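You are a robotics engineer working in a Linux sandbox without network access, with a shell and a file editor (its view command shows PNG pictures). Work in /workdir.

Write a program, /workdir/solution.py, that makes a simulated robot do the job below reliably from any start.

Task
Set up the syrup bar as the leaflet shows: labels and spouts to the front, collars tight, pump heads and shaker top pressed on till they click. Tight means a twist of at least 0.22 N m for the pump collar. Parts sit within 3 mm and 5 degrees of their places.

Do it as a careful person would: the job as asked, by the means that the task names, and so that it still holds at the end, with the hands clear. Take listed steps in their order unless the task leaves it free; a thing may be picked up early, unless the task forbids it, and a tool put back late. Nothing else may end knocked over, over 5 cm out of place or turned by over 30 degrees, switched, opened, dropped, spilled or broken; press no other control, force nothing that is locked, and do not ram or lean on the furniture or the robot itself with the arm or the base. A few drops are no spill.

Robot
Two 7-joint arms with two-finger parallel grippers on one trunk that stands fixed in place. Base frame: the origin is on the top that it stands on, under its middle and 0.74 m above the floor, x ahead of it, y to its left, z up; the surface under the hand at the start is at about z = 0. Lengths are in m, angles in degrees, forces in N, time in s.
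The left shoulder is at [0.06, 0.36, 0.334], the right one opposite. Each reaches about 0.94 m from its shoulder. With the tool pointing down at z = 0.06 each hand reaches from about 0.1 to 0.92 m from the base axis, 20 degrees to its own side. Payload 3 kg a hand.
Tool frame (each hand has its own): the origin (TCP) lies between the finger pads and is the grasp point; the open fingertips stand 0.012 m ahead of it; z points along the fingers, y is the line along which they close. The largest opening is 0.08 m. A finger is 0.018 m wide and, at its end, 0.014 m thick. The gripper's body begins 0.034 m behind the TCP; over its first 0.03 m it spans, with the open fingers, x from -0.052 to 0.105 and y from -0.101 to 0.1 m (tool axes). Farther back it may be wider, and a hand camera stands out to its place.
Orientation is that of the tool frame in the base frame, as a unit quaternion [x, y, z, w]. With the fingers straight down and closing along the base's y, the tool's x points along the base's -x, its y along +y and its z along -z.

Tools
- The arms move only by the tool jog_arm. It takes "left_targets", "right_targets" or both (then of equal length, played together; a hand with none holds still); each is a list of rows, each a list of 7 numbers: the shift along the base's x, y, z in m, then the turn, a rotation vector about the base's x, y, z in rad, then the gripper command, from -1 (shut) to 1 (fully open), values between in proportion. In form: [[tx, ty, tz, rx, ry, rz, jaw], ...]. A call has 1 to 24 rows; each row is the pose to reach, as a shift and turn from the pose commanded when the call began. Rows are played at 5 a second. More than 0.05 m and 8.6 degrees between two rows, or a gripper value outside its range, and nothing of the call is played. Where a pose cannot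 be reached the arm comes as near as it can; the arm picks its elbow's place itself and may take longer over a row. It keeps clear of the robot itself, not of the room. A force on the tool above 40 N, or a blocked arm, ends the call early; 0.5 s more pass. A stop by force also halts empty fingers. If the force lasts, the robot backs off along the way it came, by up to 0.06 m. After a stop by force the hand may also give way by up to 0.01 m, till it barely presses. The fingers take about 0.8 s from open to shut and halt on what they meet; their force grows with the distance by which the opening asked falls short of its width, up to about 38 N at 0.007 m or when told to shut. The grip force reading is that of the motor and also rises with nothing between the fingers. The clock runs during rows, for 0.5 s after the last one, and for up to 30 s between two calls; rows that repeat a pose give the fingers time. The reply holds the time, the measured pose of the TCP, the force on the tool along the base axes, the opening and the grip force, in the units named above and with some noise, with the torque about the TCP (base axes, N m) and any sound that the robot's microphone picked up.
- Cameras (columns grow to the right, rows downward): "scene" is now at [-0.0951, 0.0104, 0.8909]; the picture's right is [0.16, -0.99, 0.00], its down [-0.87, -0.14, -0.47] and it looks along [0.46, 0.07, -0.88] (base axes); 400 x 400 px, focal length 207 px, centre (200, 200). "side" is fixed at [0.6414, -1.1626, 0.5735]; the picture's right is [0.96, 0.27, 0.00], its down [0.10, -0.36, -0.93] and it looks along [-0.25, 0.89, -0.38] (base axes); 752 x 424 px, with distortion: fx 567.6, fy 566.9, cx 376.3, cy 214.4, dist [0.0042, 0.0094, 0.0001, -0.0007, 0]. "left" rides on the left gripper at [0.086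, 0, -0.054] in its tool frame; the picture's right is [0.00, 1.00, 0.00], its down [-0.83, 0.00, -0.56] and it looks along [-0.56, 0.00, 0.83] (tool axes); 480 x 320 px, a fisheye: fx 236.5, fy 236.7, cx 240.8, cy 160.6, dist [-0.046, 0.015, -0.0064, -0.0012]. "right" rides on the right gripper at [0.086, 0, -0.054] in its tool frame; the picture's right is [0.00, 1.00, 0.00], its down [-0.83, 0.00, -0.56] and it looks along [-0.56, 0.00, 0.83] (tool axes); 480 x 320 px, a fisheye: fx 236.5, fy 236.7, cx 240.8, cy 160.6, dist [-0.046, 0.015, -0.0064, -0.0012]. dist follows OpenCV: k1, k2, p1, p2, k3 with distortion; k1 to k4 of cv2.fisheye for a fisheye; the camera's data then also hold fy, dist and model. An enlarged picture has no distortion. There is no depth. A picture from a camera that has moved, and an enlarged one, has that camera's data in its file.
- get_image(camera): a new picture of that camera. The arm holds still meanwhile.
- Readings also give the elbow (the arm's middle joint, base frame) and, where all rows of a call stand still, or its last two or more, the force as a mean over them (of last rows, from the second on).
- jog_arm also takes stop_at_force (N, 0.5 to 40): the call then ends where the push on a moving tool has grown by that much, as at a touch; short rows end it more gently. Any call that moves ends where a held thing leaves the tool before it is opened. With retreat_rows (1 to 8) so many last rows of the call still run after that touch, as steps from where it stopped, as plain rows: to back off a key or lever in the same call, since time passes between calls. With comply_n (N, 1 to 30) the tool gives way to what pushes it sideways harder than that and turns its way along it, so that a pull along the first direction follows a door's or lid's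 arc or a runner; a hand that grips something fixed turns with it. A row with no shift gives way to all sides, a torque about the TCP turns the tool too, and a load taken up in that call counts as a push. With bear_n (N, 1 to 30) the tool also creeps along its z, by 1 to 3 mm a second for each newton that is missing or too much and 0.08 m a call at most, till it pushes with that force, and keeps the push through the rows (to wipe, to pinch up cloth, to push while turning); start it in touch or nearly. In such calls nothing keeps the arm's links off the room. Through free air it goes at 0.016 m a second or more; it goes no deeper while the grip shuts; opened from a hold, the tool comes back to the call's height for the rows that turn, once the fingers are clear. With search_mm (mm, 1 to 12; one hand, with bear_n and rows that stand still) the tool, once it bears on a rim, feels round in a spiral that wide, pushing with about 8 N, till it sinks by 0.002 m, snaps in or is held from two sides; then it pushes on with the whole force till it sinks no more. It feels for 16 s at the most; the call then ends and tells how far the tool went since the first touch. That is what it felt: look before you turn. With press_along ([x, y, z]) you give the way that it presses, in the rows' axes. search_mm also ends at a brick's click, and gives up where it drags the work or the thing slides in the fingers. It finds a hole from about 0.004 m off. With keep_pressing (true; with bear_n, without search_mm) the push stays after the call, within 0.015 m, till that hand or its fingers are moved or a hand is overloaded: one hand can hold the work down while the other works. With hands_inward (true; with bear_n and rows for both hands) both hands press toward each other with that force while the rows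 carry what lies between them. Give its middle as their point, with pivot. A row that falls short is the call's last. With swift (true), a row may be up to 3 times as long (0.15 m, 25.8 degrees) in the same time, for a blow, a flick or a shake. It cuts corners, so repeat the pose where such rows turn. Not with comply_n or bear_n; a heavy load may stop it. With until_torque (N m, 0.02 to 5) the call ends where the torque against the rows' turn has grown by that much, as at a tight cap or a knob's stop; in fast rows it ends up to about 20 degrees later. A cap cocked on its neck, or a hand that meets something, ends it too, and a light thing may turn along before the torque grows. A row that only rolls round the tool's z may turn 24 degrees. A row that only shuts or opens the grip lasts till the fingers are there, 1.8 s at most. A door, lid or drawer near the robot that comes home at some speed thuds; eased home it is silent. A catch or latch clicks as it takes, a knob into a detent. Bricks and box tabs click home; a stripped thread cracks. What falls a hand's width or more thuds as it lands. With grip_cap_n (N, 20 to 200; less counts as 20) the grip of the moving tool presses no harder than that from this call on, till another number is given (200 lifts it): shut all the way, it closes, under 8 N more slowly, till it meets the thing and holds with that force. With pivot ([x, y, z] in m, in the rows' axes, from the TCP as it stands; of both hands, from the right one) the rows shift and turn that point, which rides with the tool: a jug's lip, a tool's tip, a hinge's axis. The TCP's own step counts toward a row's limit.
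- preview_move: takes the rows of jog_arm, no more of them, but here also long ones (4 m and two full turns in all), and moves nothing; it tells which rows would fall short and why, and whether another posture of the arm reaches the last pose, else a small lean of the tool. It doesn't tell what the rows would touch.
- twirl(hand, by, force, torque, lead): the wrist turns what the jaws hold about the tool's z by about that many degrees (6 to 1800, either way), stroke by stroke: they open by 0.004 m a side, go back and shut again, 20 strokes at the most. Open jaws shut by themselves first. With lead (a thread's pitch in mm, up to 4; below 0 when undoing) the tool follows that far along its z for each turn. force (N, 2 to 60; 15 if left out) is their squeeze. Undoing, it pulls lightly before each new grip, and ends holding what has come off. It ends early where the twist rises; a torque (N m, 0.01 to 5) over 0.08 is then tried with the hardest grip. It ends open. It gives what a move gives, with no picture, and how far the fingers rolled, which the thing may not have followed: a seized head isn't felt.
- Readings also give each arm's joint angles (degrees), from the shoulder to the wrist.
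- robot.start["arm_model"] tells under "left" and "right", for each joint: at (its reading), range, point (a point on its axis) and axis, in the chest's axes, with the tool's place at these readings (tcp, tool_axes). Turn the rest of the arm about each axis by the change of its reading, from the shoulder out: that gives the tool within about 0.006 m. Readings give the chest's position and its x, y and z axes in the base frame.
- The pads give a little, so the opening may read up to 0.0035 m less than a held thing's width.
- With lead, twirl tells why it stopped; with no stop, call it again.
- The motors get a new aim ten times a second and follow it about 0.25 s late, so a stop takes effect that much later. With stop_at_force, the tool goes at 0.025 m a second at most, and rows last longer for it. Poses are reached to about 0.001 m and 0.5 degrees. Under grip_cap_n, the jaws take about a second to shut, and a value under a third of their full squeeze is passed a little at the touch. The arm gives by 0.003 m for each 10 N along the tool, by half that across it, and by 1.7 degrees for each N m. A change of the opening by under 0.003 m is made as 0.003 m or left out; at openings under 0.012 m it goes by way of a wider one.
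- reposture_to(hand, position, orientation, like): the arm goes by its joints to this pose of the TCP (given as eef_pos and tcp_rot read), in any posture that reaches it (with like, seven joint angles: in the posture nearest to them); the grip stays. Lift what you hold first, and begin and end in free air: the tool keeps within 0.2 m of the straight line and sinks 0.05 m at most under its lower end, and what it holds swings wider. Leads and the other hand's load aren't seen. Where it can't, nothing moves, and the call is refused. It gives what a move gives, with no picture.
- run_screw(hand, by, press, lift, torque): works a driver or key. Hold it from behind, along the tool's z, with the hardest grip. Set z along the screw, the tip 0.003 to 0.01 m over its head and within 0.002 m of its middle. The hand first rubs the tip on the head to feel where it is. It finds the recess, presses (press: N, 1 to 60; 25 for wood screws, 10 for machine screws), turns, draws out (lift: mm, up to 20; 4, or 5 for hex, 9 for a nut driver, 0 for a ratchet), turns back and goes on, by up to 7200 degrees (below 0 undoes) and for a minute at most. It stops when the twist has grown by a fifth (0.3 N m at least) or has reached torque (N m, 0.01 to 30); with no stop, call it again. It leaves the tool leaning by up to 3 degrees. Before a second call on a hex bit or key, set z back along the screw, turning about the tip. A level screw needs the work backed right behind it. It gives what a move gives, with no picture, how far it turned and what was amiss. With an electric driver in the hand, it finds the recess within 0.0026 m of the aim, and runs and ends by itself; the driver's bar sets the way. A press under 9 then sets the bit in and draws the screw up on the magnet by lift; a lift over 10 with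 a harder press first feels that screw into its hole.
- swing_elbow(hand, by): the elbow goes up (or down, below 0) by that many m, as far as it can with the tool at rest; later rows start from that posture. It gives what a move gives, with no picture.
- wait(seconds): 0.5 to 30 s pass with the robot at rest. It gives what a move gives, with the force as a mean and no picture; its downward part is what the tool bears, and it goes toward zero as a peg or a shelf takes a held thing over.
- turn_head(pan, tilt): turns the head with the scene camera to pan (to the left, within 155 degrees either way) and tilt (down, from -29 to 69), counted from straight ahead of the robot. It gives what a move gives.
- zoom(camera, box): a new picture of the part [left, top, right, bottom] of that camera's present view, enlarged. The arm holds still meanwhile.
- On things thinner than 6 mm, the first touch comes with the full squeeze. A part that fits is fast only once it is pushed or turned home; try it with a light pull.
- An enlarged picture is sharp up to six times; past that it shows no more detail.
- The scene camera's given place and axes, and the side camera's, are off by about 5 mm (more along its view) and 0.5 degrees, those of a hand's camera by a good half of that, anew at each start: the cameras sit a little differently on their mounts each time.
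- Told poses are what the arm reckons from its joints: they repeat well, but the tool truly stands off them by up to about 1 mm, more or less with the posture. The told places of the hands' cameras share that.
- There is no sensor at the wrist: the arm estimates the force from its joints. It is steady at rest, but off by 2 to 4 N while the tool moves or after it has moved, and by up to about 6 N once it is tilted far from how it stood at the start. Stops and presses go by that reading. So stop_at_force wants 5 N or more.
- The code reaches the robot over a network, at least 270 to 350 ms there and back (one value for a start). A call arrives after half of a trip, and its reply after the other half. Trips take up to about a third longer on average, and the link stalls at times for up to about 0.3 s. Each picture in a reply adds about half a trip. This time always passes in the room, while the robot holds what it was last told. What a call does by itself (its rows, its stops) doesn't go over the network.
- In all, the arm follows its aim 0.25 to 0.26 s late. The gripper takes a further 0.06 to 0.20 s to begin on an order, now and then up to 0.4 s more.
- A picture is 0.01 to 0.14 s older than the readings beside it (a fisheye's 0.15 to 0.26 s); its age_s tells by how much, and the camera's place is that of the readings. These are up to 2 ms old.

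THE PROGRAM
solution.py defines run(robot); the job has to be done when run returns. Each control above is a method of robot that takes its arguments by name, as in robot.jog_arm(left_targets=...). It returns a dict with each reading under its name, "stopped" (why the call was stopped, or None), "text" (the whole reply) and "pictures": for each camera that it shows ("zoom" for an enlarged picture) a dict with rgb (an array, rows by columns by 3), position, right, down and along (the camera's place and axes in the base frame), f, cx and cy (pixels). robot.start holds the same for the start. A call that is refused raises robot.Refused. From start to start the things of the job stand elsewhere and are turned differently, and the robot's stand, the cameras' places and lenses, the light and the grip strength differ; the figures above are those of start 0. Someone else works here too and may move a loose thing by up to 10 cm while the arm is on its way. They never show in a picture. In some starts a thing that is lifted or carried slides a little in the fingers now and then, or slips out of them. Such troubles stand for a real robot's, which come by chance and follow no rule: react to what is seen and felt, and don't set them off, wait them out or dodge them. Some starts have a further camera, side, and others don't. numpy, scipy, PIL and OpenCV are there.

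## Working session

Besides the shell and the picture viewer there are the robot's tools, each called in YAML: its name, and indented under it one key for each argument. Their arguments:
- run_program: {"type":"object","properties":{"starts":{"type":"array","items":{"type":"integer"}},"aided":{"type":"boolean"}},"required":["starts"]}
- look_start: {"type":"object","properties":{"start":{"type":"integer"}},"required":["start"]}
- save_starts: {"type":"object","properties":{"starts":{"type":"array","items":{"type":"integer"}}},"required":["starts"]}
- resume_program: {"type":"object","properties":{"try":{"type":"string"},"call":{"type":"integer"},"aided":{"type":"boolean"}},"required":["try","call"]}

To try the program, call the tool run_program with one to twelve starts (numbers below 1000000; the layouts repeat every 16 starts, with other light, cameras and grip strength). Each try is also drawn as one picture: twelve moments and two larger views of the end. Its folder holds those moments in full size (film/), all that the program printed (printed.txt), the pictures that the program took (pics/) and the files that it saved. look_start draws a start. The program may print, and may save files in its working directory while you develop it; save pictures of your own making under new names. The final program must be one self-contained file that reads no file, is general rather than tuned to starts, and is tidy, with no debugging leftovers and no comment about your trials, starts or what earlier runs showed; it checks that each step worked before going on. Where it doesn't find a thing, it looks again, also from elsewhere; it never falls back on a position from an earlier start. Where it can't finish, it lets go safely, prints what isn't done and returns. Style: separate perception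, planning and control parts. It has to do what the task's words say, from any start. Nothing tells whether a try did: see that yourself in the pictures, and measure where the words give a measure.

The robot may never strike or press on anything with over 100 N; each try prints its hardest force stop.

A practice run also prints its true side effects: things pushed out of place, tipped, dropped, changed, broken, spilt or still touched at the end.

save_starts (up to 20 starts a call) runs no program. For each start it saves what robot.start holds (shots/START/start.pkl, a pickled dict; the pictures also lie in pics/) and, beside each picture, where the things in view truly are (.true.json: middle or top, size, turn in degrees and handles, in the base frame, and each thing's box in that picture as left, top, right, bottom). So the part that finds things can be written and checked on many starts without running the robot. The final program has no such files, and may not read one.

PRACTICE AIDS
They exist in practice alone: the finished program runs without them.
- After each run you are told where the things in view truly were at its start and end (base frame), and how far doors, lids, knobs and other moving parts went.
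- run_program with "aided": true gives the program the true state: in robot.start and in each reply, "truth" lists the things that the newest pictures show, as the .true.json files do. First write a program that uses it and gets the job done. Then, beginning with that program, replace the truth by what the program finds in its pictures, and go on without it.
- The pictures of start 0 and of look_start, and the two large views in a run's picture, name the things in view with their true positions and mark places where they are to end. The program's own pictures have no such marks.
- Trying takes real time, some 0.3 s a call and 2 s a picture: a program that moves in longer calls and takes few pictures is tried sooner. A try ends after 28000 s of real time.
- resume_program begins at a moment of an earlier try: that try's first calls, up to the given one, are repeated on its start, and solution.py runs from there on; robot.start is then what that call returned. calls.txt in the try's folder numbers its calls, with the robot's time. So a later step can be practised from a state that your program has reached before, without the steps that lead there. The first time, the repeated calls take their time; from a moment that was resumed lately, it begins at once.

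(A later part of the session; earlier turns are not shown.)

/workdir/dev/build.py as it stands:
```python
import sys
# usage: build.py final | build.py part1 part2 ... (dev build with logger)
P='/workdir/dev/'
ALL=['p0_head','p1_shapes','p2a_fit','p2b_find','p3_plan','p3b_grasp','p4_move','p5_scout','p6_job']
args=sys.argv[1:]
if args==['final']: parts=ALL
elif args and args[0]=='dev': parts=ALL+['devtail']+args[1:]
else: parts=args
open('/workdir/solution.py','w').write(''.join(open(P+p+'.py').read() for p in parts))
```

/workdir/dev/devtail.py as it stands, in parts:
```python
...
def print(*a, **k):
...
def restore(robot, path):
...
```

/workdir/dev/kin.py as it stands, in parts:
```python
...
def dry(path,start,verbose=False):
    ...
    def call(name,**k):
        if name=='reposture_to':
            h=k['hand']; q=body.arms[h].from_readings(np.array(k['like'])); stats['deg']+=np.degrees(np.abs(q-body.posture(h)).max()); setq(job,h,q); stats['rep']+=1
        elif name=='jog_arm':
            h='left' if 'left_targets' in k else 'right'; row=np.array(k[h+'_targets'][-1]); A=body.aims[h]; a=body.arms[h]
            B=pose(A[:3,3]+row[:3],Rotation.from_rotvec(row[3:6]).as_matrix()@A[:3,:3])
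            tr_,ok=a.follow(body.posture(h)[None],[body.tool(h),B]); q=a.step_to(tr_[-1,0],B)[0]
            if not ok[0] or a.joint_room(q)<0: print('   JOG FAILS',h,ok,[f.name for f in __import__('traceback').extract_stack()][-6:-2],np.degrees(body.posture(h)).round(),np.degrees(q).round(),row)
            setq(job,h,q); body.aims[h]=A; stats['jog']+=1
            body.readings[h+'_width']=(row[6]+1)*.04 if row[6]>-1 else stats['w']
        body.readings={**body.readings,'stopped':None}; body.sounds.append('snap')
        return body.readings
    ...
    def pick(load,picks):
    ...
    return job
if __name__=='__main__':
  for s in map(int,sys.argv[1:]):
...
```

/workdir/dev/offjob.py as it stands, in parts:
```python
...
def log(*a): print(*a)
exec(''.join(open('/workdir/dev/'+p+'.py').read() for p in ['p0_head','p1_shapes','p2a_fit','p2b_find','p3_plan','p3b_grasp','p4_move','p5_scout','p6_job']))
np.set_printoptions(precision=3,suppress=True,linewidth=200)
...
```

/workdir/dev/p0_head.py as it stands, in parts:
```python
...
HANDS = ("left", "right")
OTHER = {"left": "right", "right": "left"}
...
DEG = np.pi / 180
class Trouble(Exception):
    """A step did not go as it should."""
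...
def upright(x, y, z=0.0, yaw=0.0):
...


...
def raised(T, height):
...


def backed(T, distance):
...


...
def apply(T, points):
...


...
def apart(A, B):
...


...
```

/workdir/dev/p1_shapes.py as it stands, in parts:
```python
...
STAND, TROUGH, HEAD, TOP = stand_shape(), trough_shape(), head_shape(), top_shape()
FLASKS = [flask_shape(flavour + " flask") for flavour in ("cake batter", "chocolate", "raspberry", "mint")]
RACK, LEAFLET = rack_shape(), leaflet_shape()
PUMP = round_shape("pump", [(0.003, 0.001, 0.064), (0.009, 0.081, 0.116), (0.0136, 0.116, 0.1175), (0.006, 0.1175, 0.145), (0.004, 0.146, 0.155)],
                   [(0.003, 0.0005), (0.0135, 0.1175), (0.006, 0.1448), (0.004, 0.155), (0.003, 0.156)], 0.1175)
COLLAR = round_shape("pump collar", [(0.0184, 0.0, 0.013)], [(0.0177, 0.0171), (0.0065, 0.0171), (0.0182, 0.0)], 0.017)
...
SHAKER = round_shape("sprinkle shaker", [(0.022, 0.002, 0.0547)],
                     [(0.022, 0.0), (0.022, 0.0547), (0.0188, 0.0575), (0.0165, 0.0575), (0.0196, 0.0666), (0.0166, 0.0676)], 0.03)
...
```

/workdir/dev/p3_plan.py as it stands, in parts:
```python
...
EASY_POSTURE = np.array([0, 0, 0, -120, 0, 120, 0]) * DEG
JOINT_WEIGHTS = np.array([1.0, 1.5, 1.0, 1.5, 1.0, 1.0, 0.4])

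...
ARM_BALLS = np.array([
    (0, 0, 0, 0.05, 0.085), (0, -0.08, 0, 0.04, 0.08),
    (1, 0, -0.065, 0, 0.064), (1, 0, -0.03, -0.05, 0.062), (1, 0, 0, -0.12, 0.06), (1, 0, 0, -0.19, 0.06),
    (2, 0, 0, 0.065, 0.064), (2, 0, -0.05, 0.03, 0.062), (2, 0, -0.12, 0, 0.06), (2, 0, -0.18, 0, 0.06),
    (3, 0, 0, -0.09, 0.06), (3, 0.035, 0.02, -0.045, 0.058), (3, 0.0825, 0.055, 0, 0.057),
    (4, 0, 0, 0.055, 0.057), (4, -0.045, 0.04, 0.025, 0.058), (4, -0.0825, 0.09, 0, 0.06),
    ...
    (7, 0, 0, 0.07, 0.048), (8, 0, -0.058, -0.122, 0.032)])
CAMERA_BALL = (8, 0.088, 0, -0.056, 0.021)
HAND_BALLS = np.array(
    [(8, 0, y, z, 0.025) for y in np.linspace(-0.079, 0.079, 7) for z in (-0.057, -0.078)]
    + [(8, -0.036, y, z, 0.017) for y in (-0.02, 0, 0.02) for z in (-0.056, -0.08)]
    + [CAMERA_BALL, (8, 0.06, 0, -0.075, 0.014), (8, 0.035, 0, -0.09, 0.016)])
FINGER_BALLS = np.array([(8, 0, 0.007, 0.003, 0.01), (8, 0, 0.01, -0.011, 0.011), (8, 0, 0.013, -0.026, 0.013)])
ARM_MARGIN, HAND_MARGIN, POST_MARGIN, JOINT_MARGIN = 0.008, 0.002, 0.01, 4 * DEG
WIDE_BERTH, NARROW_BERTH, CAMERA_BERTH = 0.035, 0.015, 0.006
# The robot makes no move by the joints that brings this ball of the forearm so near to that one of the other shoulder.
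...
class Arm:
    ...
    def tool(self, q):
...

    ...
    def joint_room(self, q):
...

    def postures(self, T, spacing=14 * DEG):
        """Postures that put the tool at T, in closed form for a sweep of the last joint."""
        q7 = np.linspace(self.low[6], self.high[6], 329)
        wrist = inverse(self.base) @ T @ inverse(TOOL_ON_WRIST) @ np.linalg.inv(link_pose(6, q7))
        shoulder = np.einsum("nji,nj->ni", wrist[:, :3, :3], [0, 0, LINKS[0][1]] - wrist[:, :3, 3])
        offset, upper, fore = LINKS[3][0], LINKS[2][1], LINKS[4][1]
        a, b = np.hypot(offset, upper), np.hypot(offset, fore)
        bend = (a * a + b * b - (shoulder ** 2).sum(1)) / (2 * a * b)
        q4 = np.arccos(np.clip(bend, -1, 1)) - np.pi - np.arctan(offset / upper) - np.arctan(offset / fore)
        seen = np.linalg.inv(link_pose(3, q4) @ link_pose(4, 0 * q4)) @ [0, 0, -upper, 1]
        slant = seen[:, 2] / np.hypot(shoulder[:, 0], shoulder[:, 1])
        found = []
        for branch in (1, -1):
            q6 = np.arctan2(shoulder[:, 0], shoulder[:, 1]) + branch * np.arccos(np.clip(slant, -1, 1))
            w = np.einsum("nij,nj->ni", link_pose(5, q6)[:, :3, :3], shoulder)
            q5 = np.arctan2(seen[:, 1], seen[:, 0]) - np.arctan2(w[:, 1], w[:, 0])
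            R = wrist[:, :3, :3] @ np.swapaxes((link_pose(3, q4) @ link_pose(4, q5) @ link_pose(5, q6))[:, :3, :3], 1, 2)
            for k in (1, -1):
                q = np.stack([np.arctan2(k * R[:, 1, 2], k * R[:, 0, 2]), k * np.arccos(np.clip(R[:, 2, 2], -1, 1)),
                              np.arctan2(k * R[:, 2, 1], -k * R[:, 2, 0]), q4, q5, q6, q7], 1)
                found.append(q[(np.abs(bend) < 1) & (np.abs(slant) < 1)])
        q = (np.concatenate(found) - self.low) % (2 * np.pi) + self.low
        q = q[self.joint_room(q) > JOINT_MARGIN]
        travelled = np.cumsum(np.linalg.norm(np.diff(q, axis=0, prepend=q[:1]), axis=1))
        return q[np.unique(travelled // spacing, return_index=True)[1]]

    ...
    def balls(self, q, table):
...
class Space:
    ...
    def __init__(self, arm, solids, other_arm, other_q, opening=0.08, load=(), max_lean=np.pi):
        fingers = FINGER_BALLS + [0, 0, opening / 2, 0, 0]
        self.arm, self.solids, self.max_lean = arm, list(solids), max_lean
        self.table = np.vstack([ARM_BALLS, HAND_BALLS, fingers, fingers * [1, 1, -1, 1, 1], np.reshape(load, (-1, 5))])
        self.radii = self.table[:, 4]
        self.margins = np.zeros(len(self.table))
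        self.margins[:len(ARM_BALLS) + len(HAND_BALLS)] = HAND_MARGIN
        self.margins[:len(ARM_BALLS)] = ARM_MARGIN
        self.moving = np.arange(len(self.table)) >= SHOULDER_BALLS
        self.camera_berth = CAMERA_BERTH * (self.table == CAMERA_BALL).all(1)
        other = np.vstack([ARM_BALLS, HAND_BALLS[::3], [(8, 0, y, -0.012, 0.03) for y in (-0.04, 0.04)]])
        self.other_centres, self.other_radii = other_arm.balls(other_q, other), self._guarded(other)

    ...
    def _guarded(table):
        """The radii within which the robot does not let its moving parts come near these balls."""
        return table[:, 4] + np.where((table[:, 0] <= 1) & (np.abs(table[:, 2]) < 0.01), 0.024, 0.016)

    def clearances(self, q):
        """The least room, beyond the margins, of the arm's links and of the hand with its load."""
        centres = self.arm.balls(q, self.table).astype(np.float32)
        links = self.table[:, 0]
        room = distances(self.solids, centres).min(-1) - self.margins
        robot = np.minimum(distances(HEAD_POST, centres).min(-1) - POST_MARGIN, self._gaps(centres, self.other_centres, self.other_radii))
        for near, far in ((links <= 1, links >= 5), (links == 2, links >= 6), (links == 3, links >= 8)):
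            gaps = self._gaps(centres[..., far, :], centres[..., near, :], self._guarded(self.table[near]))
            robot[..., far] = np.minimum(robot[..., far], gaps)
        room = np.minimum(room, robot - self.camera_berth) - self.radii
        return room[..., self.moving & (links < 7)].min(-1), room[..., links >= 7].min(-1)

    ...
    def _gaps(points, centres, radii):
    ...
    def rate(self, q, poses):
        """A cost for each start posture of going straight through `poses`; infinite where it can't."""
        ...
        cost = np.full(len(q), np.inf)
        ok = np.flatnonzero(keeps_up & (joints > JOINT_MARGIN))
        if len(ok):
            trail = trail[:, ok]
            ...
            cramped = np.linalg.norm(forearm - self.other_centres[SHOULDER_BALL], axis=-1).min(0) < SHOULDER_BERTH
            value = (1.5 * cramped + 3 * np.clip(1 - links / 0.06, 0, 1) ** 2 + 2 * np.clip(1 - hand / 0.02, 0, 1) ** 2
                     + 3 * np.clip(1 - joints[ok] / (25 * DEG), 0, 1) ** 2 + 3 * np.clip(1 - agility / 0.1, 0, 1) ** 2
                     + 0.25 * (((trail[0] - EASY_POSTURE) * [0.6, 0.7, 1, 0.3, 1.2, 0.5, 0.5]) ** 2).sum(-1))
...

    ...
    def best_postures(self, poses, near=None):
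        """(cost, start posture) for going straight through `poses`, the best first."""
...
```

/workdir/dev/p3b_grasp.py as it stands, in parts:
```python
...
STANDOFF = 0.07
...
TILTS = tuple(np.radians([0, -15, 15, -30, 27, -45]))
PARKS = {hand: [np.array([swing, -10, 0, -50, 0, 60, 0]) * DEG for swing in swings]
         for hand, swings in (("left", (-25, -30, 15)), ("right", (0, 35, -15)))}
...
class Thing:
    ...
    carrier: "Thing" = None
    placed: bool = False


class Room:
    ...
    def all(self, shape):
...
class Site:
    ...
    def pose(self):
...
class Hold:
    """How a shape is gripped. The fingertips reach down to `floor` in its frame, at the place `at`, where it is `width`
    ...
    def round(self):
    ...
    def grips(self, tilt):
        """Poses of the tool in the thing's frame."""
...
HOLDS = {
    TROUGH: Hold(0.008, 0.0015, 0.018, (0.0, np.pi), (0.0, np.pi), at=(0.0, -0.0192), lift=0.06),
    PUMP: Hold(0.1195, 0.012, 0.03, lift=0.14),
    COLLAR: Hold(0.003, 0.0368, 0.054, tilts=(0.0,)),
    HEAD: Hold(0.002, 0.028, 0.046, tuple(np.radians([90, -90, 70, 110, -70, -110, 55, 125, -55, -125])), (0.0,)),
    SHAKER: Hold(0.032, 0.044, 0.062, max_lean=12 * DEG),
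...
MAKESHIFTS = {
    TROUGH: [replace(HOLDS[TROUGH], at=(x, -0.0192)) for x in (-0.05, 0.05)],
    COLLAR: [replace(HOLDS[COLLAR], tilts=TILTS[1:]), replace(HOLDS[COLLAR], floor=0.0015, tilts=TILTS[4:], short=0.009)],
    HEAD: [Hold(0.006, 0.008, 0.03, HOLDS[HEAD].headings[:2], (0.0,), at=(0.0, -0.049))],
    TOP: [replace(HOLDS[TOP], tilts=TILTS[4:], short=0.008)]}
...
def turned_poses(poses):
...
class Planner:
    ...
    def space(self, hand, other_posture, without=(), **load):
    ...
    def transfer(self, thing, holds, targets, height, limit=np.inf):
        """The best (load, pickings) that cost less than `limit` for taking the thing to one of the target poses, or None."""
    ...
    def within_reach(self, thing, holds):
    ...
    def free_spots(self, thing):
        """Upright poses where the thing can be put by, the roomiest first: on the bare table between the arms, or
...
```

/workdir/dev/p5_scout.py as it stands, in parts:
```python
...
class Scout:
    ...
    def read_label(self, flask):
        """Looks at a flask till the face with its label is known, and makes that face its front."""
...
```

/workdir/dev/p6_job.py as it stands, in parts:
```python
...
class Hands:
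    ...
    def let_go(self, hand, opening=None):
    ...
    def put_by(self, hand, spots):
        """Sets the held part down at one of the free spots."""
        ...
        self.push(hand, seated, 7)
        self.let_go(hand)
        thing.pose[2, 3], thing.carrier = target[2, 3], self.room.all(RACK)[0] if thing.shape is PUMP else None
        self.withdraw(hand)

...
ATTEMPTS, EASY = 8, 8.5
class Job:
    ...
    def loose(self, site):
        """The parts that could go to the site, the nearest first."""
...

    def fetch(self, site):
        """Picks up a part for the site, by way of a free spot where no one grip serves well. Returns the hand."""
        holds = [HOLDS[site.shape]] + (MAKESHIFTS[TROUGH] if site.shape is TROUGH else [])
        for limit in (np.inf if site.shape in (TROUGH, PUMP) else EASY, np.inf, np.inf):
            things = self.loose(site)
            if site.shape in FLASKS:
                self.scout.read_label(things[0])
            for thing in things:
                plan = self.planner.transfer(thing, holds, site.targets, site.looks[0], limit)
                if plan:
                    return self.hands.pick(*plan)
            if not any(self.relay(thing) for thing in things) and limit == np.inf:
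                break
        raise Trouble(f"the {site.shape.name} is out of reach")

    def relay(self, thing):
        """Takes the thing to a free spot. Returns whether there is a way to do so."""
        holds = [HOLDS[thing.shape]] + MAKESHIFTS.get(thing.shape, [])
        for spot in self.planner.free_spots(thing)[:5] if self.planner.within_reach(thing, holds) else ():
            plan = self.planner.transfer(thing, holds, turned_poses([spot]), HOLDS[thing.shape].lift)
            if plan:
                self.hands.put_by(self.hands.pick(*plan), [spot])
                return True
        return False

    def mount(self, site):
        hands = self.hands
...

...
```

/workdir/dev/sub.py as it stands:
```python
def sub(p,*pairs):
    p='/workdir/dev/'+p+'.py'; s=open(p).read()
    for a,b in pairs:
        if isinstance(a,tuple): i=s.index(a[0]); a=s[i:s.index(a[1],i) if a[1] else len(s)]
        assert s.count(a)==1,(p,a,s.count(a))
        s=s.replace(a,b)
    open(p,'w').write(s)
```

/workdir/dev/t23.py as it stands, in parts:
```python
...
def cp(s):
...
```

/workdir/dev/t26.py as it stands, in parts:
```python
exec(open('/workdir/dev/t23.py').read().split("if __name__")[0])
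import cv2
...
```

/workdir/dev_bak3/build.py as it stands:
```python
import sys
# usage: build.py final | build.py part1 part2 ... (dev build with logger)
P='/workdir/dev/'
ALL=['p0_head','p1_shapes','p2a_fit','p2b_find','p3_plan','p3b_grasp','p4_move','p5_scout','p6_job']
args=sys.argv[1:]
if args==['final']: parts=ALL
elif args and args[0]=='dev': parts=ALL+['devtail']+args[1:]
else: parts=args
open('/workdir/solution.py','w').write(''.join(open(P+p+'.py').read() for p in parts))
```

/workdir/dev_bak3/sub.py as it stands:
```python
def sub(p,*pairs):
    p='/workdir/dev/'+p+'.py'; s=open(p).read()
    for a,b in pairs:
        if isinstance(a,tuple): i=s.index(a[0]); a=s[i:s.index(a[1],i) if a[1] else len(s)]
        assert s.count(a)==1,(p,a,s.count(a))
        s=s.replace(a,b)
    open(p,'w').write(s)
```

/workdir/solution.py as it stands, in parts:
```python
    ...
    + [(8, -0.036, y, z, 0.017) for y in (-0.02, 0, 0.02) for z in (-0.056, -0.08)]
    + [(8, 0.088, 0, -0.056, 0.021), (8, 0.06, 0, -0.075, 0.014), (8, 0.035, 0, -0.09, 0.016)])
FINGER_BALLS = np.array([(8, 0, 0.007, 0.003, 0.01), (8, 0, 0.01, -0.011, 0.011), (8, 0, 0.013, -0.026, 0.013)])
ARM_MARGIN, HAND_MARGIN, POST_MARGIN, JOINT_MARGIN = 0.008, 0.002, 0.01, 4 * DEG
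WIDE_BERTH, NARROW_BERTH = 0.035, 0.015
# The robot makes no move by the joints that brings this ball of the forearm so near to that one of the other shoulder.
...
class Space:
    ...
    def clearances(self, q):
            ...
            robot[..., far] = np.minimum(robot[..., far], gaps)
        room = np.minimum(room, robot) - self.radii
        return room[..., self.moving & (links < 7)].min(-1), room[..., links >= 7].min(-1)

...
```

View /workdir/v/a.png

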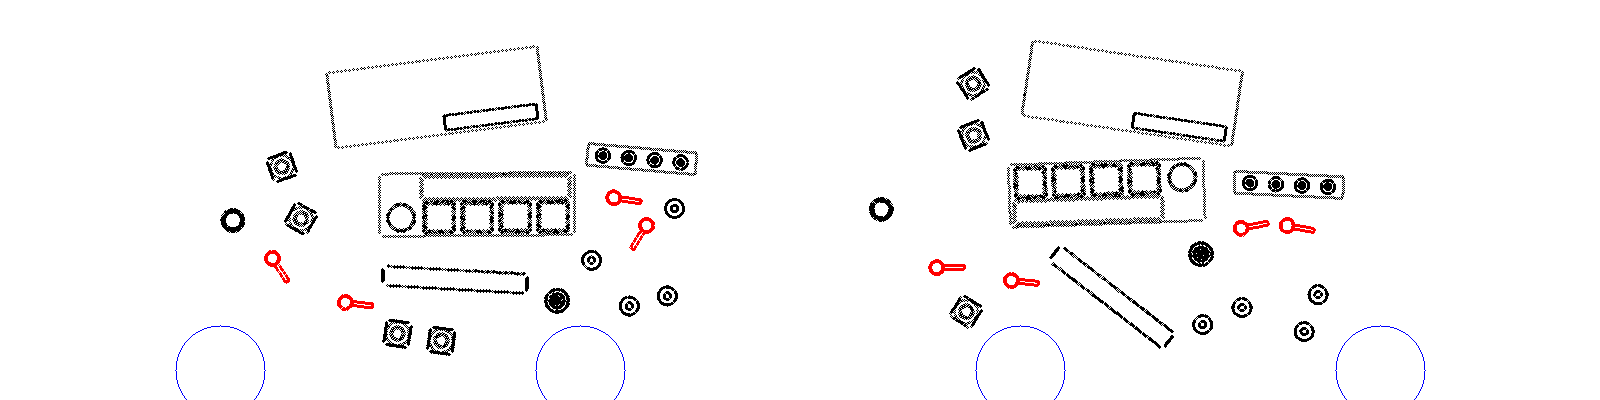

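```bash
cd /workdir; export OMP_NUM_THREADS=1 OPENBLAS_NUM_THREADS=1; sleep 100; cat v/k1.txt v/k2.txt | grep -E "^(11|13|4|12|5) " | cut -c1-700; pkill -f kin.py; python3 - <<'E'
exec(open('/workdir/dev/sub.py').read())
sub('p3b_grasp',("    HEAD: [Hold(0.006, 0.008, 0.03, HOLDS[HEAD].headings[:2], (0.0,), at=(0.0, -0.049))],","""    HEAD: [Hold(0.004, 0.069, 0.08, (0.0, np.pi), (0.0,), at=(0.0, -0.0205)),
           Hold(0.006, 0.008, 0.03, HOLDS[HEAD].headings[:2], (0.0,), at=(0.0, -0.049))],"""))
sub('p3_plan',("        return q[np.unique(","        return q[np.unique("),("        q = q[self.joint_room(q) > JOINT_MARGIN]\n","        q = q[(self.joint_room(q) > JOINT_MARGIN) & (q[:, 3] < STRETCHED)]\n"),
("JOINT_WEIGHTS = ","STRETCHED = -42 * DEG\nJOINT_WEIGHTS = "))
sub('p6_job',(("    def fetch(self","    def mount("),'''    def fetch(self, site):
        """Picks up a part for the site, by way of a free spot where no one grip serves well. Returns the hand."""
        holds = [HOLDS[site.shape]] + (MAKESHIFTS[TROUGH] if site.shape is TROUGH else [])
        for limit in (EASY, 1.5 * EASY, np.inf, np.inf):
            things = self.loose(site)
            if site.shape in FLASKS:
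                self.scout.read_label(things[0])
            for thing in things:
                plan = self.planner.transfer(thing, holds, site.targets, site.looks[0], limit)
                if plan:
                    return self.hands.pick(*plan)
            if site.shape is not PUMP:
                any(self.relay(thing, limit) for thing in things if not thing.put_by or limit == np.inf)
        raise Trouble(f"the {site.shape.name} is out of reach")

    def relay(self, thing, limit):
        """Takes the thing to a free spot. Returns whether there is a way to do so that costs less than `limit`."""
        holds = [HOLDS[thing.shape]] + MAKESHIFTS.get(thing.shape, [])
        for spot in self.planner.free_spots(thing)[:3] if self.planner.within_reach(thing, holds) else ():
            plan = self.planner.transfer(thing, holds, turned_poses([spot]), HOLDS[thing.shape].lift, limit + 1)
            if plan:
                self.hands.put_by(self.hands.pick(*plan), [spot])
                return True
        return False

'''),("        self.let_go(hand)\n        thing.pose[2, 3]","        self.let_go(hand)\n        thing.put_by = True\n        thing.pose[2, 3]"))
sub('p3b_grasp',("    placed: bool = False\n","    put_by: bool = False\n    placed: bool = False\n"))
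sub('kin',("if not ok[0] or a.joint_room(q)<0:","if np.abs(a.tool(q)-B).max()>.002 or a.joint_room(q)<0:"))
E
(python3 dev/kin.py 3 1 11 13 6 4 0 > v/k1.txt 2>&1 &  python3 dev/kin.py 8 12 9 5 2 7 10 > v/k2.txt 2>&1 &) ; sleep 440; cat v/k1.txt v/k2.txt | cut -c1-700
```

```text
11 cpu 134 {'rep': 118, 'jog': 231, 'deg': 4847} |dr l:1.8 |ca l:1.0 |ch l:1.0 |ra r:3.3 |mi l:1.4 |pu r:1.9 |pu r:1.7 |pu r:1.7 |pu r:1.7 |co l:3.2 |co r:4.2 |co l/15:2.3 by l:1.9 |co r/-45:1.9 by l:2.0 |he r:2.3 (22s) |he r/-15:3.0 |he r/-15:2.8 |he r:2.6 |sp r/-30:1.9 |sh l:3.9
13 cpu 86 {'rep': 66, 'jog': 158, 'deg': 2458} |dr l:1.5 |ca l:1.2 |ch r/15:2.2 |ra r:1.2 |mi r:1.0 |pu r/-15:1.3 |pu r:1.9 |pu r:1.7 |pu r/-15:1.3 |co l:4.5 |co r/-45:1.9 by r:2.5 |co r/-45:1.4 by r:2.5 |co !the pump collar is out of reach !the pump collar is out of reach FAIL the collar of the mint flask could not be fitted [[0.163, -0.43]]
12 cpu 114 {'rep': 104, 'jog': 222, 'deg': 4459} |dr l:1.6 |ca l:1.0 |ch l:1.5 |ra l:1.3 |mi l:1.2 |pu r:1.8 |pu r:1.6 |pu r:1.6 |pu r/-15:1.3 |co l:2.7 |co l:3.3 |co r:3.2 |co r/-45:2.0 by r:2.1 |he r:2.5 |he r:3.6 |he r/-30:2.8 (27s) |he r:2.1 |sp r/15:1.3 |sh l/15:2.8
3 cpu 120 {'rep': 112, 'jog': 239, 'deg': 4960} |dr l:1.5 |ca l:2.7 |ch l:1.2 |ra l:1.1 |mi l/-15:1.5 |pu r/-30:1.2 |pu r/-15:1.3 |pu r/-15:1.3 |pu r:1.6 |co l:5.8 |co r:2.8 |co r/-45:2.8 by l:2.1 |co r/-45:1.5 by r:2.4 |he r/-15:5.3 |he r:2.2 |he r/-15:2.2 |he r/15S:4.9 by r:2.3 |sp r/27:1.8 |sh l/27:2.7
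   JOG FAILS left [ True] ['pick', 'pick', 'straddle', 'settle'] [-76.  83.  -3. -30.   4. 112. -18.] [-76.  78.  -2. -38.   2. 116. -18.] [ 0.    -0.001 -0.     0.     0.    -0.     0.35 ]
   JOG FAILS left [ True] ['pick', 'pick', 'straddle', 'settle'] [-76.  84.  -2. -28.   2. 112. -17.] [-76.  81.  -2. -34.   2. 114. -17.] [ 0.    -0.001 -0.     0.     0.    -0.     0.35 ]
   JOG FAILS left [ True] ['pick', 'pick', 'straddle', 'settle'] [-76.  81.  -2. -34.   2. 114. -17.] [-76.  83.  -1. -28.   2. 112. -17.] [ 0.    -0.001 -0.     0.     0.    -0.     0.35 ]
   JOG FAILS left [False] ['pick', 'pick', 'grasp', 'grip'] [-76.  83.  -1. -28.   2. 112. -17.] [-76.  82.  -1. -32.   1. 113. -17.] [ 0.  0.  0.  0.  0.  0. -1.]
1 cpu 121 {'rep': 103, 'jog': 237, 'deg': 3943} |dr l:1.7 |ca r/15:2.2 |ch r:1.7 |ra r:1.1 |mi r/-15:1.1 |pu r:1.8 |pu r:1.7 |pu r:1.7 |pu r/-15:1.3 |co r:2.3 |co l/27:3.3 by l:2.4 |co l:7.2 |co r/-45:2.0 by r:2.2 |he r:2.1 |he r:2.1 |he r/-30:2.4 (20s) |he r:4.4 |sp r/15:1.5 |sh r/-45:4.0
11 cpu 145 {'rep': 118, 'jog': 231, 'deg': 4847} |dr l:1.8 |ca l:1.0 |ch l:1.0 |ra r:3.3 |mi l:1.4 |pu r:1.9 |pu r:1.7 |pu r:1.7 |pu r:1.7 |co l:3.2 |co r:4.2 |co l/15:2.3 by l:1.9 |co r/-45:1.9 by l:2.0 |he r:2.3 (26s) |he r/-15:3.0 |he r/-15:2.8 |he r:2.6 |sp r/-30:1.9 |sh l:3.9
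8 cpu 129 {'rep': 89, 'jog': 222, 'deg': 3500} |dr r:1.5 |ca l/-45:3.1 |ch l/-15:1.7 |ra l:1.0 |mi l:1.5 |pu l/-15:1.6 |pu l:1.7 |pu l:1.8 |pu l:1.9 |co l:2.7 |co l:1.9 |co l:2.4 |co l:3.7 |he l/-45:2.8 |he l/-30:2.1 (22s) |he l:2.3 |he l/15S:2.4 by l:2.3 |sp l/-30:1.7 |sh l/-30:1.5
12 cpu 111 {'rep': 104, 'jog': 222, 'deg': 4459} |dr l:1.6 |ca l:1.0 |ch l:1.5 |ra l:1.3 |mi l:1.2 |pu r:1.8 |pu r:1.6 |pu r:1.6 |pu r/-15:1.3 |co l:2.7 |co l:3.3 |co r:3.2 |co r/-45:2.0 by r:2.1 |he r:2.5 |he r:3.6 |he r/-30:2.8 (29s) |he r:2.1 |sp r/15:1.3 |sh l/15:2.8
9 cpu 127 {'rep': 96, 'jog': 220, 'deg': 4528} |dr r/-15:1.5 |ca r/27:1.7 |ch r:1.3 |ra l:1.3 |mi r:1.2 |pu r:1.8 |pu r:1.9 |pu r:2.1 |pu r/-15:1.3 |co l:3.9 |co l:4.6 |co r:5.4 |co l/15:1.8 by l:2.1 |he r:2.2 (23s) |he r:2.2 |he l:2.6 |he l/15:2.1 |sp l/15:2.4 |sh l/15:2.3
```

```bash
cd /workdir; export OMP_NUM_THREADS=1 OPENBLAS_NUM_THREADS=1; pkill -f kin.py; python3 - <<'E'
exec(open('/workdir/dev/sub.py').read())
sub('p3_plan',("q = q[(self.joint_room(q) > JOINT_MARGIN) & (q[:, 3] < STRETCHED)]","q = q[self.joint_room(q) > JOINT_MARGIN]"),
("ok = np.flatnonzero(keeps_up & (joints > JOINT_MARGIN))","ok = np.flatnonzero(keeps_up & (joints > JOINT_MARGIN) & (trail[..., 3].max(0) < STRETCHED))"))
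E
cat > dev/t24.py <<'E'
exec(open('/workdir/dev/t23.py').read().split("if __name__")[0])
job=restore(cp(13)); room=job.room; pl=job.planner
thing=min(room.things,key=lambda t:np.linalg.norm(t.pose[:2,3]-(.163,-.43)))
room.things=[t for t in room.things if t is thing or t.shape in (STAND,RACK,LEAFLET,HEAD,SHAKER,TOP)]
print([(t.shape.name,t.pose[:2,3].round(3)) for t in room.things if apart(t.pose,thing.pose)<.25])
for hand in HANDS:
  for short in (.009,.011):
    for tilt in np.radians([27,22,-45]):
        hold=replace(MAKESHIFTS[COLLAR][1],short=short); out=[]
        sp=pl.space(hand,PARKS[OTHER[hand]][0],[],opening=hold.opening)
        for spin in np.arange(0,360,15):
            T=thing.pose@upright(0,0,0,spin*DEG)@hold.grips(tilt)[0]; res=[]
            for P in (backed(T,STANDOFF),T,raised(T,.04)):
                q=sp.arm.postures(P,20*DEG)
                res.append(np.minimum(*sp.clearances(q)).max()*1000 if len(q) else -99)
            if res[1]>-6: b=sp.best_postures([backed(T,STANDOFF),T,raised(T,.04)]); out.append(f"{spin}:{np.round(res).astype(int).tolist()}{'*%.1f'%b[0][0] if b else ''}")
        print(hand,short,round(np.degrees(tilt)),' '.join(out))
E
python3 dev/t24.py
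```

```text
[('pump head', array([ 0.358, -0.384])), ('pump head', array([ 0.337, -0.478])), ('shaker top', array([ 0.196, -0.313])), ('pump collar', array([ 0.163, -0.43 ]))]
left 0.009 27 
left 0.009 22 
left 0.009 -45 
left 0.011 27 
left 0.011 22 
left 0.011 -45 
right 0.009 27 120:[-99, -2, 3] 135:[-99, 3, -99] 150:[-99, 3, -99] 165:[-99, 0, -99] 180:[-99, -5, -3]
right 0.009 22 135:[-99, -3, 12] 150:[-99, -1, 14]
right 0.009 -45 0:[39, -4, -3] 285:[40, -3, -7] 300:[48, -5, 2] 345:[43, -6, 2]
right 0.011 27 105:[-99, -6, -5] 120:[-99, -1, -99] 135:[-99, 3, -99] 150:[-99, 3, -99] 165:[-99, 2, -99] 180:[-99, -4, -1]
right 0.011 22 135:[-99, -1, 14] 150:[-99, 1, 16] 165:[-99, -4, 9]
right 0.011 -45 0:[37, -3, -2] 15:[34, -5, -11] 285:[41, -2, -5] 300:[50, -4, 4] 315:[53, -4, 3] 330:[53, -5, 3] 345:[42, -4, 3]
```

```bash
cd /workdir; export OMP_NUM_THREADS=1 OPENBLAS_NUM_THREADS=1; python3 - <<'E'
exec(open('/workdir/dev/sub.py').read())
sub('p3_plan',
("""        self.camera_berth = CAMERA_BERTH * (self.table == CAMERA_BALL).all(1)
""","""        self.feet = np.array([apply(base, ARM_BALLS[0, 1:4]) for base in (arm.base, other_arm.base)])
"""),
("room = np.minimum(room, robot - self.camera_berth) - self.radii","room = np.minimum(room, robot) - self.radii"),
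("CAMERA_BALL = (8, 0.088, 0, -0.056, 0.021)\n",""),("+ [CAMERA_BALL, (8, 0.06","+ [(8, 0.088, 0, -0.056, 0.021), (8, 0.06"),
("WIDE_BERTH, NARROW_BERTH, CAMERA_BERTH = 0.035, 0.015, 0.006","WIDE_BERTH, NARROW_BERTH = 0.035, 0.015"),
("0.024, 0.016)","0.023, 0.016)"),
("""            value = (1.5 * cramped + 3 * np.clip(1 - links / 0.06, 0, 1) ** 2 + 2 * np.clip(1 - hand / 0.02, 0, 1) ** 2
""","""            feet = (self._gaps(self.arm.balls(trail, HAND_BALLS), self.feet, ARM_BALLS[0, 4]) - HAND_BALLS[:, 4]).min((0, 2))
            value = (1.5 * cramped + 250 * np.clip(0.036 - feet, 0, 1)
                     + 3 * np.clip(1 - links / 0.06, 0, 1) ** 2 + 2 * np.clip(1 - hand / 0.02, 0, 1) ** 2
"""))
sub('p3b_grasp',("tilts=TILTS[4:], short=0.009)","tilts=TILTS[4:], short=0.01)"))
E
(python3 dev/kin.py 13 1 0 6 > v/k1.txt 2>&1 &  python3 dev/kin.py 2 7 10 5 > v/k2.txt 2>&1 &) ; python3 dev/build.py dev; sleep 270; cat v/k1.txt v/k2.txt | cut -c1-700
```

```text
13 cpu 180 {'rep': 139, 'jog': 260, 'deg': 5678} |dr l:1.5 |ca l:1.2 |ch r/15:2.2 |ra r:1.2 |mi r:1.0 |pu r/-15:1.3 |pu r:1.9 |pu r:1.7 |pu r/-15:1.3 |co l:6.1 |co r/-45:1.9 by r:2.5 |co r/-45:1.4 by r:2.5 (20s) |co r/-45S:7.1 by l:2.1 (19s) |he r:3.2 |he r/15:5.6 |he r/-15:5.0 |he r/15S:1.9 by l:2.8 (15s) |sp r/15:1.4 |sh l/27:4.1 by l:2.5 (38s)
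2 cpu 123 {'rep': 90, 'jog': 232, 'deg': 4090} |dr r:1.5 |ca l:1.2 |ch l/-15:1.8 |ra l:1.1 |mi l/-15:1.6 |pu l/-15:1.5 |pu l:1.8 |pu l:1.9 |pu l/15:1.5 |co l:2.1 |co l:1.9 |co l:1.9 |co l:1.9 |he l/-15:2.1 |he l/15:2.0 |he l/-45S:3.3 by l:2.4 |he l/-45S:7.9 by l:2.3 (20s) |sp l/-30:1.7 |sh l/-30:1.6
7 cpu 111 {'rep': 90, 'jog': 211, 'deg': 3890} |dr l/-30S:4.6 |ca l/-15:1.0 |ch r:1.2 |ra r/15:2.8 |mi l/-15:2.0 |pu l/-15:1.4 |pu l/-15:1.5 |pu l:1.8 |pu l/15:1.5 |co l:1.9 |co l:1.9 |co l:2.4 |co l:2.1 |he r/15:2.1 |he r:2.4 |he l:2.7 |he l/-30:2.0 |sp l/15:2.0 |sh l/-30:1.9
```

run_program:
  starts: [0,2,3,13]
  aided: true

```text
start 0: the program ran to its end; ended at 93 s after 41 calls; force stops 0; side effects: none; picture: runs/025_start0/film.png
truly, at the start (base frame, m): syrup stand middle [0.432, 0.036, 0.022], turned -90.0 degrees; drip trough middle [0.323, 0.049, 0.01], turned -90.0 degrees; cake batter syrup flask middle [0.605, 0.294, 0.068], turned 87.0 degrees; pump middle [0.488, -0.254, 0.084], turned -92.0 degrees; chocolate syrup flask middle [0.335, 0.304, 0.068], turned 155.0 degrees; pump middle [0.486, -0.306, 0.084], turned -92.0 degrees; raspberry syrup flask middle [0.313, 0.541, 0.068], turned 54.0 degrees; pump middle [0.485, -0.358, 0.084], turned -92.0 degrees; mint syrup flask middle [0.101, 0.201, 0.068], turned -18.0 degrees; pump middle [0.483, -0.41, 0.084], turned -92.0 degrees; sprinkle shaker middle [0.418, 0.443, 0.034], turned -180.0 degrees; pump collar middle [0.208, -0.178, 0.009], turned -122.0 degrees; pump head middle [0.353, -0.217, 0.011], turned -10.0 degrees; pump collar middle [0.258, -0.303, 0.009], turned -68.0 degrees; pump head middle [0.384, -0.378, 0.011], turned 140.0 degrees; pump collar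 middle [0.179, -0.299, 0.009], turned -75.0 degrees
truly, at the end (base frame, m): syrup stand middle [0.432, 0.036, 0.022], turned -90.0 degrees; drip trough middle [0.323, 0.049, 0.01], turned -90.0 degrees; cake batter syrup flask middle [0.605, 0.294, 0.068], turned 87.0 degrees; pump middle [0.488, -0.254, 0.084], turned -92.0 degrees; chocolate syrup flask middle [0.335, 0.304, 0.068], turned 155.0 degrees; pump middle [0.486, -0.306, 0.084], turned -92.0 degrees; raspberry syrup flask middle [0.313, 0.541, 0.068], turned 54.0 degrees; pump middle [0.485, -0.358, 0.084], turned -92.0 degrees; mint syrup flask middle [0.101, 0.201, 0.068], turned -18.0 degrees; pump middle [0.483, -0.41, 0.084], turned -92.0 degrees; sprinkle shaker middle [0.418, 0.443, 0.034], turned -180.0 degrees; pump collar middle [0.208, -0.178, 0.009], turned -122.0 degrees; pump head middle [0.353, -0.217, 0.011], turned -10.0 degrees; pump collar middle [0.258, -0.303, 0.009], turned -68.0 degrees; pump head middle [0.384, -0.378, 0.011], turned 140.0 degrees; pump collar middle [0.179, -0.299, 0.009], turned -75.0 degrees

    self.body.glide(hand, T)
    ~~~~~~~~~~~~~~~^^^^^^^^^
  File "solution.py", line 1401, in glide
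    raise Trouble("the hand did not get through")
<run_path>.Trouble: the hand did not get through

start 2: the program ran to its end; ended at 733 s after 370 calls; force stops 0; side effects: sb pump3 is still touched; picture: runs/025_start2/film.png
truly, at the start (base frame, m): syrup stand middle [0.397, 0.147, 0.022], turned -90.0 degrees; drip trough middle [0.231, 0.184, 0.01], turned -83.0 degrees; cake batter syrup flask middle [0.55, 0.5, 0.068], turned 56.0 degrees; pump middle [0.496, -0.153, 0.084], turned -100.0 degrees; chocolate syrup flask middle [0.218, 0.638, 0.068], turned -21.0 degrees; pump middle [0.487, -0.204, 0.084], turned -100.0 degrees; raspberry syrup flask middle [0.457, 0.556, 0.068], turned 134.0 degrees; pump middle [0.479, -0.255, 0.084], turned -100.0 degrees; mint syrup flask middle [0.384, 0.417, 0.068], turned 37.0 degrees; pump middle [0.47, -0.307, 0.084], turned -100.0 degrees; sprinkle shaker middle [0.335, 0.574, 0.034], turned -115.0 degrees; pump collar middle [0.198, -0.012, 0.009], turned -179.0 degrees; pump head middle [0.364, -0.109, 0.011], turned 97.0 degrees; pump collar middle [0.185, -0.143, 0.009], turned -108.0 degrees; pump head middle [0.366, -0.196, 0.011], turned -7.0 degrees; pump collar middle [0.26, -0.16, 0.009], turned -89.0 degrees
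truly, at the end (base frame, m): syrup stand middle [0.397, 0.147, 0.022], turned -90.0 degrees; drip trough middle [0.364, 0.185, 0.026], turned -90.0 degrees; cake batter syrup flask middle [0.422, 0.299, 0.084], turned -90.0 degrees; pump middle [0.421, 0.298, 0.113], turned -60.0 degrees; chocolate syrup flask middle [0.422, 0.224, 0.084], turned -90.0 degrees; pump middle [0.422, 0.224, 0.113], turned -60.0 degrees; raspberry syrup flask middle [0.422, 0.147, 0.084], turned -89.0 degrees; pump middle [0.422, 0.148, 0.113], turned -61.0 degrees; mint syrup flask middle [0.423, 0.07, 0.084], turned -90.0 degrees; pump middle [0.424, 0.071, 0.246], turned -43.0 degrees; sprinkle shaker middle [0.335, 0.574, 0.034], turned -115.0 degrees; pump collar middle [0.198, -0.012, 0.009], turned -179.0 degrees; pump head middle [0.364, -0.109, 0.011], turned 97.0 degrees; pump collar middle [0.185, -0.143, 0.009], turned -108.0 degrees; pump head middle [0.366, -0.196, 0.011], turned -7.0 degrees; pump collar middle [0.26, -0.16, 0.009], turned -89.0 degrees
drip trough: the drip trough is not where it was
pump of the mint flask: the pump of the mint flask does not go in
pump of the mint flask: the pump of the mint flask does not go in
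pump of the mint flask: the pump of the mint flask does not go in
pump of the mint flask: the pump of the mint flask does not go in
pump of the mint flask: the pump of the mint flask does not go in
pump of the mint flask: the pump of the mint flask does not go in
pump of the mint flask: the pump of the mint flask does not go in
pump of the mint flask: the pump of the mint flask does not go in
ill
    r = _fill(self, site, *a)
  File "solution.py", line 2038, in fill
    raise Trouble(f"the {site.name} could not be fitted")
<run_path>.Trouble: the pump of the mint flask could not be fitted

start 3: the program ran to its end; ended at 1479 s after 671 calls; force stops 0; side effects: none; picture: runs/025_start3/film.png
truly, at the start (base frame, m): syrup stand middle [0.392, -0.154, 0.022], turned 90.0 degrees; drip trough middle [0.24, -0.112, 0.01], turned -93.0 degrees; cake batter syrup flask middle [0.362, 0.198, 0.068], turned -29.0 degrees; pump middle [0.49, -0.406, 0.084], turned -95.0 degrees; chocolate syrup flask middle [0.118, -0.083, 0.068], turned 83.0 degrees; pump middle [0.486, -0.458, 0.084], turned -95.0 degrees; raspberry syrup flask middle [0.466, 0.236, 0.068], turned 20.0 degrees; pump middle [0.481, -0.51, 0.084], turned -95.0 degrees; mint syrup flask middle [0.133, 0.005, 0.068], turned 171.0 degrees; pump middle [0.477, -0.562, 0.084], turned -95.0 degrees; sprinkle shaker middle [0.366, 0.34, 0.034], turned -82.0 degrees; pump collar middle [0.28, -0.384, 0.009], turned -101.0 degrees; pump head middle [0.403, -0.448, 0.011], turned -7.0 degrees; pump collar middle [0.188, -0.458, 0.009], turned -57.0 degrees; pump head middle [0.333, -0.483, 0.011], turned -121.0 degrees; pump collar middle [0.208, -0.534, 0.009], turned -98.0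 degrees
truly, at the end (base frame, m): syrup stand middle [0.392, -0.154, 0.022], turned 90.0 degrees; drip trough middle [0.426, -0.193, 0.026], turned -89.0 degrees; cake batter syrup flask middle [0.367, -0.306, 0.084], turned 91.0 degrees; pump middle [0.368, -0.306, 0.113], turned -90.0 degrees; chocolate syrup flask middle [0.366, -0.229, 0.084], turned 91.0 degrees; pump middle [0.367, -0.229, 0.113], turned -59.0 degrees; raspberry syrup flask middle [0.367, -0.154, 0.084], turned 90.0 degrees; pump middle [0.367, -0.153, 0.113], turned -60.0 degrees; mint syrup flask middle [0.367, -0.079, 0.084], turned 90.0 degrees; pump middle [0.366, -0.078, 0.113], turned -30.0 degrees; sprinkle shaker middle [0.365, -0.003, 0.05], turned 67.0 degrees; pump collar middle [0.366, -0.229, 0.147], turned 5.0 degrees; pump head middle [0.387, -0.078, 0.191], turned 90.0 degrees; pump collar middle [0.367, -0.154, 0.147], turned 19.0 degrees; pump head middle [0.388, -0.309, 0.191], turned 82.0 degrees; pump collar middle [0.367, -0.079, 0.147], turned 39.0 degrees
collar of the cake batter flask: there is no way to get there
shaker top: the shaker top does not go in
not seen shaker top

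start 13: the program ran to its end; ended at 510 s after 274 calls; force stops 0; side effects: sb pump0 is still touched; picture: runs/025_start13/film.png
truly, at the start (base frame, m): syrup stand middle [0.384, -0.144, 0.022], turned -90.0 degrees; drip trough middle [0.244, -0.102, 0.01], turned 84.0 degrees; cake batter syrup flask middle [0.426, 0.194, 0.068], turned -33.0 degrees; pump middle [0.438, -0.415, 0.084], turned -88.0 degrees; chocolate syrup flask middle [0.052, 0.162, 0.068], turned 31.0 degrees; pump middle [0.44, -0.467, 0.084], turned -88.0 degrees; raspberry syrup flask middle [0.519, 0.207, 0.068], turned -117.0 degrees; pump middle [0.442, -0.519, 0.084], turned -88.0 degrees; mint syrup flask middle [0.502, -0.087, 0.068], turned -129.0 degrees; pump middle [0.444, -0.571, 0.084], turned -88.0 degrees; sprinkle shaker middle [0.406, 0.3, 0.034], turned -60.0 degrees; pump collar middle [0.225, -0.385, 0.009], turned -102.0 degrees; pump head middle [0.346, -0.401, 0.011], turned -26.0 degrees; pump collar middle [0.162, -0.431, 0.009], turned -101.0 degrees; pump head middle [0.334, -0.495, 0.011], turned -4.0 degrees; pump collar middle [0.232, -0.477, 0.009], turned -113.0 degrees
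truly, at the end (base frame, m): syrup stand middle [0.384, -0.144, 0.022], turned -90.0 degrees; drip trough middle [0.35, -0.107, 0.026], turned 91.0 degrees; cake batter syrup flask middle [0.409, 0.008, 0.084], turned -89.0 degrees; pump middle [0.409, 0.008, 0.255], turned -14.0 degrees; chocolate syrup flask middle [0.409, -0.069, 0.084], turned -89.0 degrees; pump middle [0.44, -0.467, 0.084], turned -88.0 degrees; raspberry syrup flask middle [0.409, -0.144, 0.084], turned -90.0 degrees; pump middle [0.442, -0.519, 0.084], turned -88.0 degrees; mint syrup flask middle [0.409, -0.22, 0.084], turned -90.0 degrees; pump middle [0.444, -0.571, 0.084], turned -88.0 degrees; sprinkle shaker middle [0.406, 0.3, 0.034], turned -60.0 degrees; pump collar middle [0.225, -0.385, 0.009], turned -102.0 degrees; pump head middle [0.346, -0.401, 0.011], turned -26.0 degrees; pump collar middle [0.162, -0.431, 0.009], turned -101.0 degrees; pump head middle [0.334, -0.495, 0.011], turned -4.0 degrees; pump collar middle [0.232, -0.477, 0.009], turned -113.0 degrees
pump of the cake batter flask: the pump of the cake batter flask does not go in
pump of the cake batter flask: the pump of the cake batter flask does not go in
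pump of the cake batter flask: the pump of the cake batter flask does not go in
pump of the cake batter flask: the pump of the cake batter flask does not go in
pump of the cake batter flask: the pump of the cake batter flask does not go in
pump of the cake batter flask: the pump of the cake batter flask does not go in
pump of the cake batter flask: the pump of the cake batter flask does not go in
pump of the cake batter flask: the pump of the cake batter flask does not go in
 r = _fill(self, site, *a)
  File "solution.py", line 2038, in fill
    raise Trouble(f"the {site.name} could not be fitted")
<run_path>.Trouble: the pump of the cake batter flask could not be fitted
```

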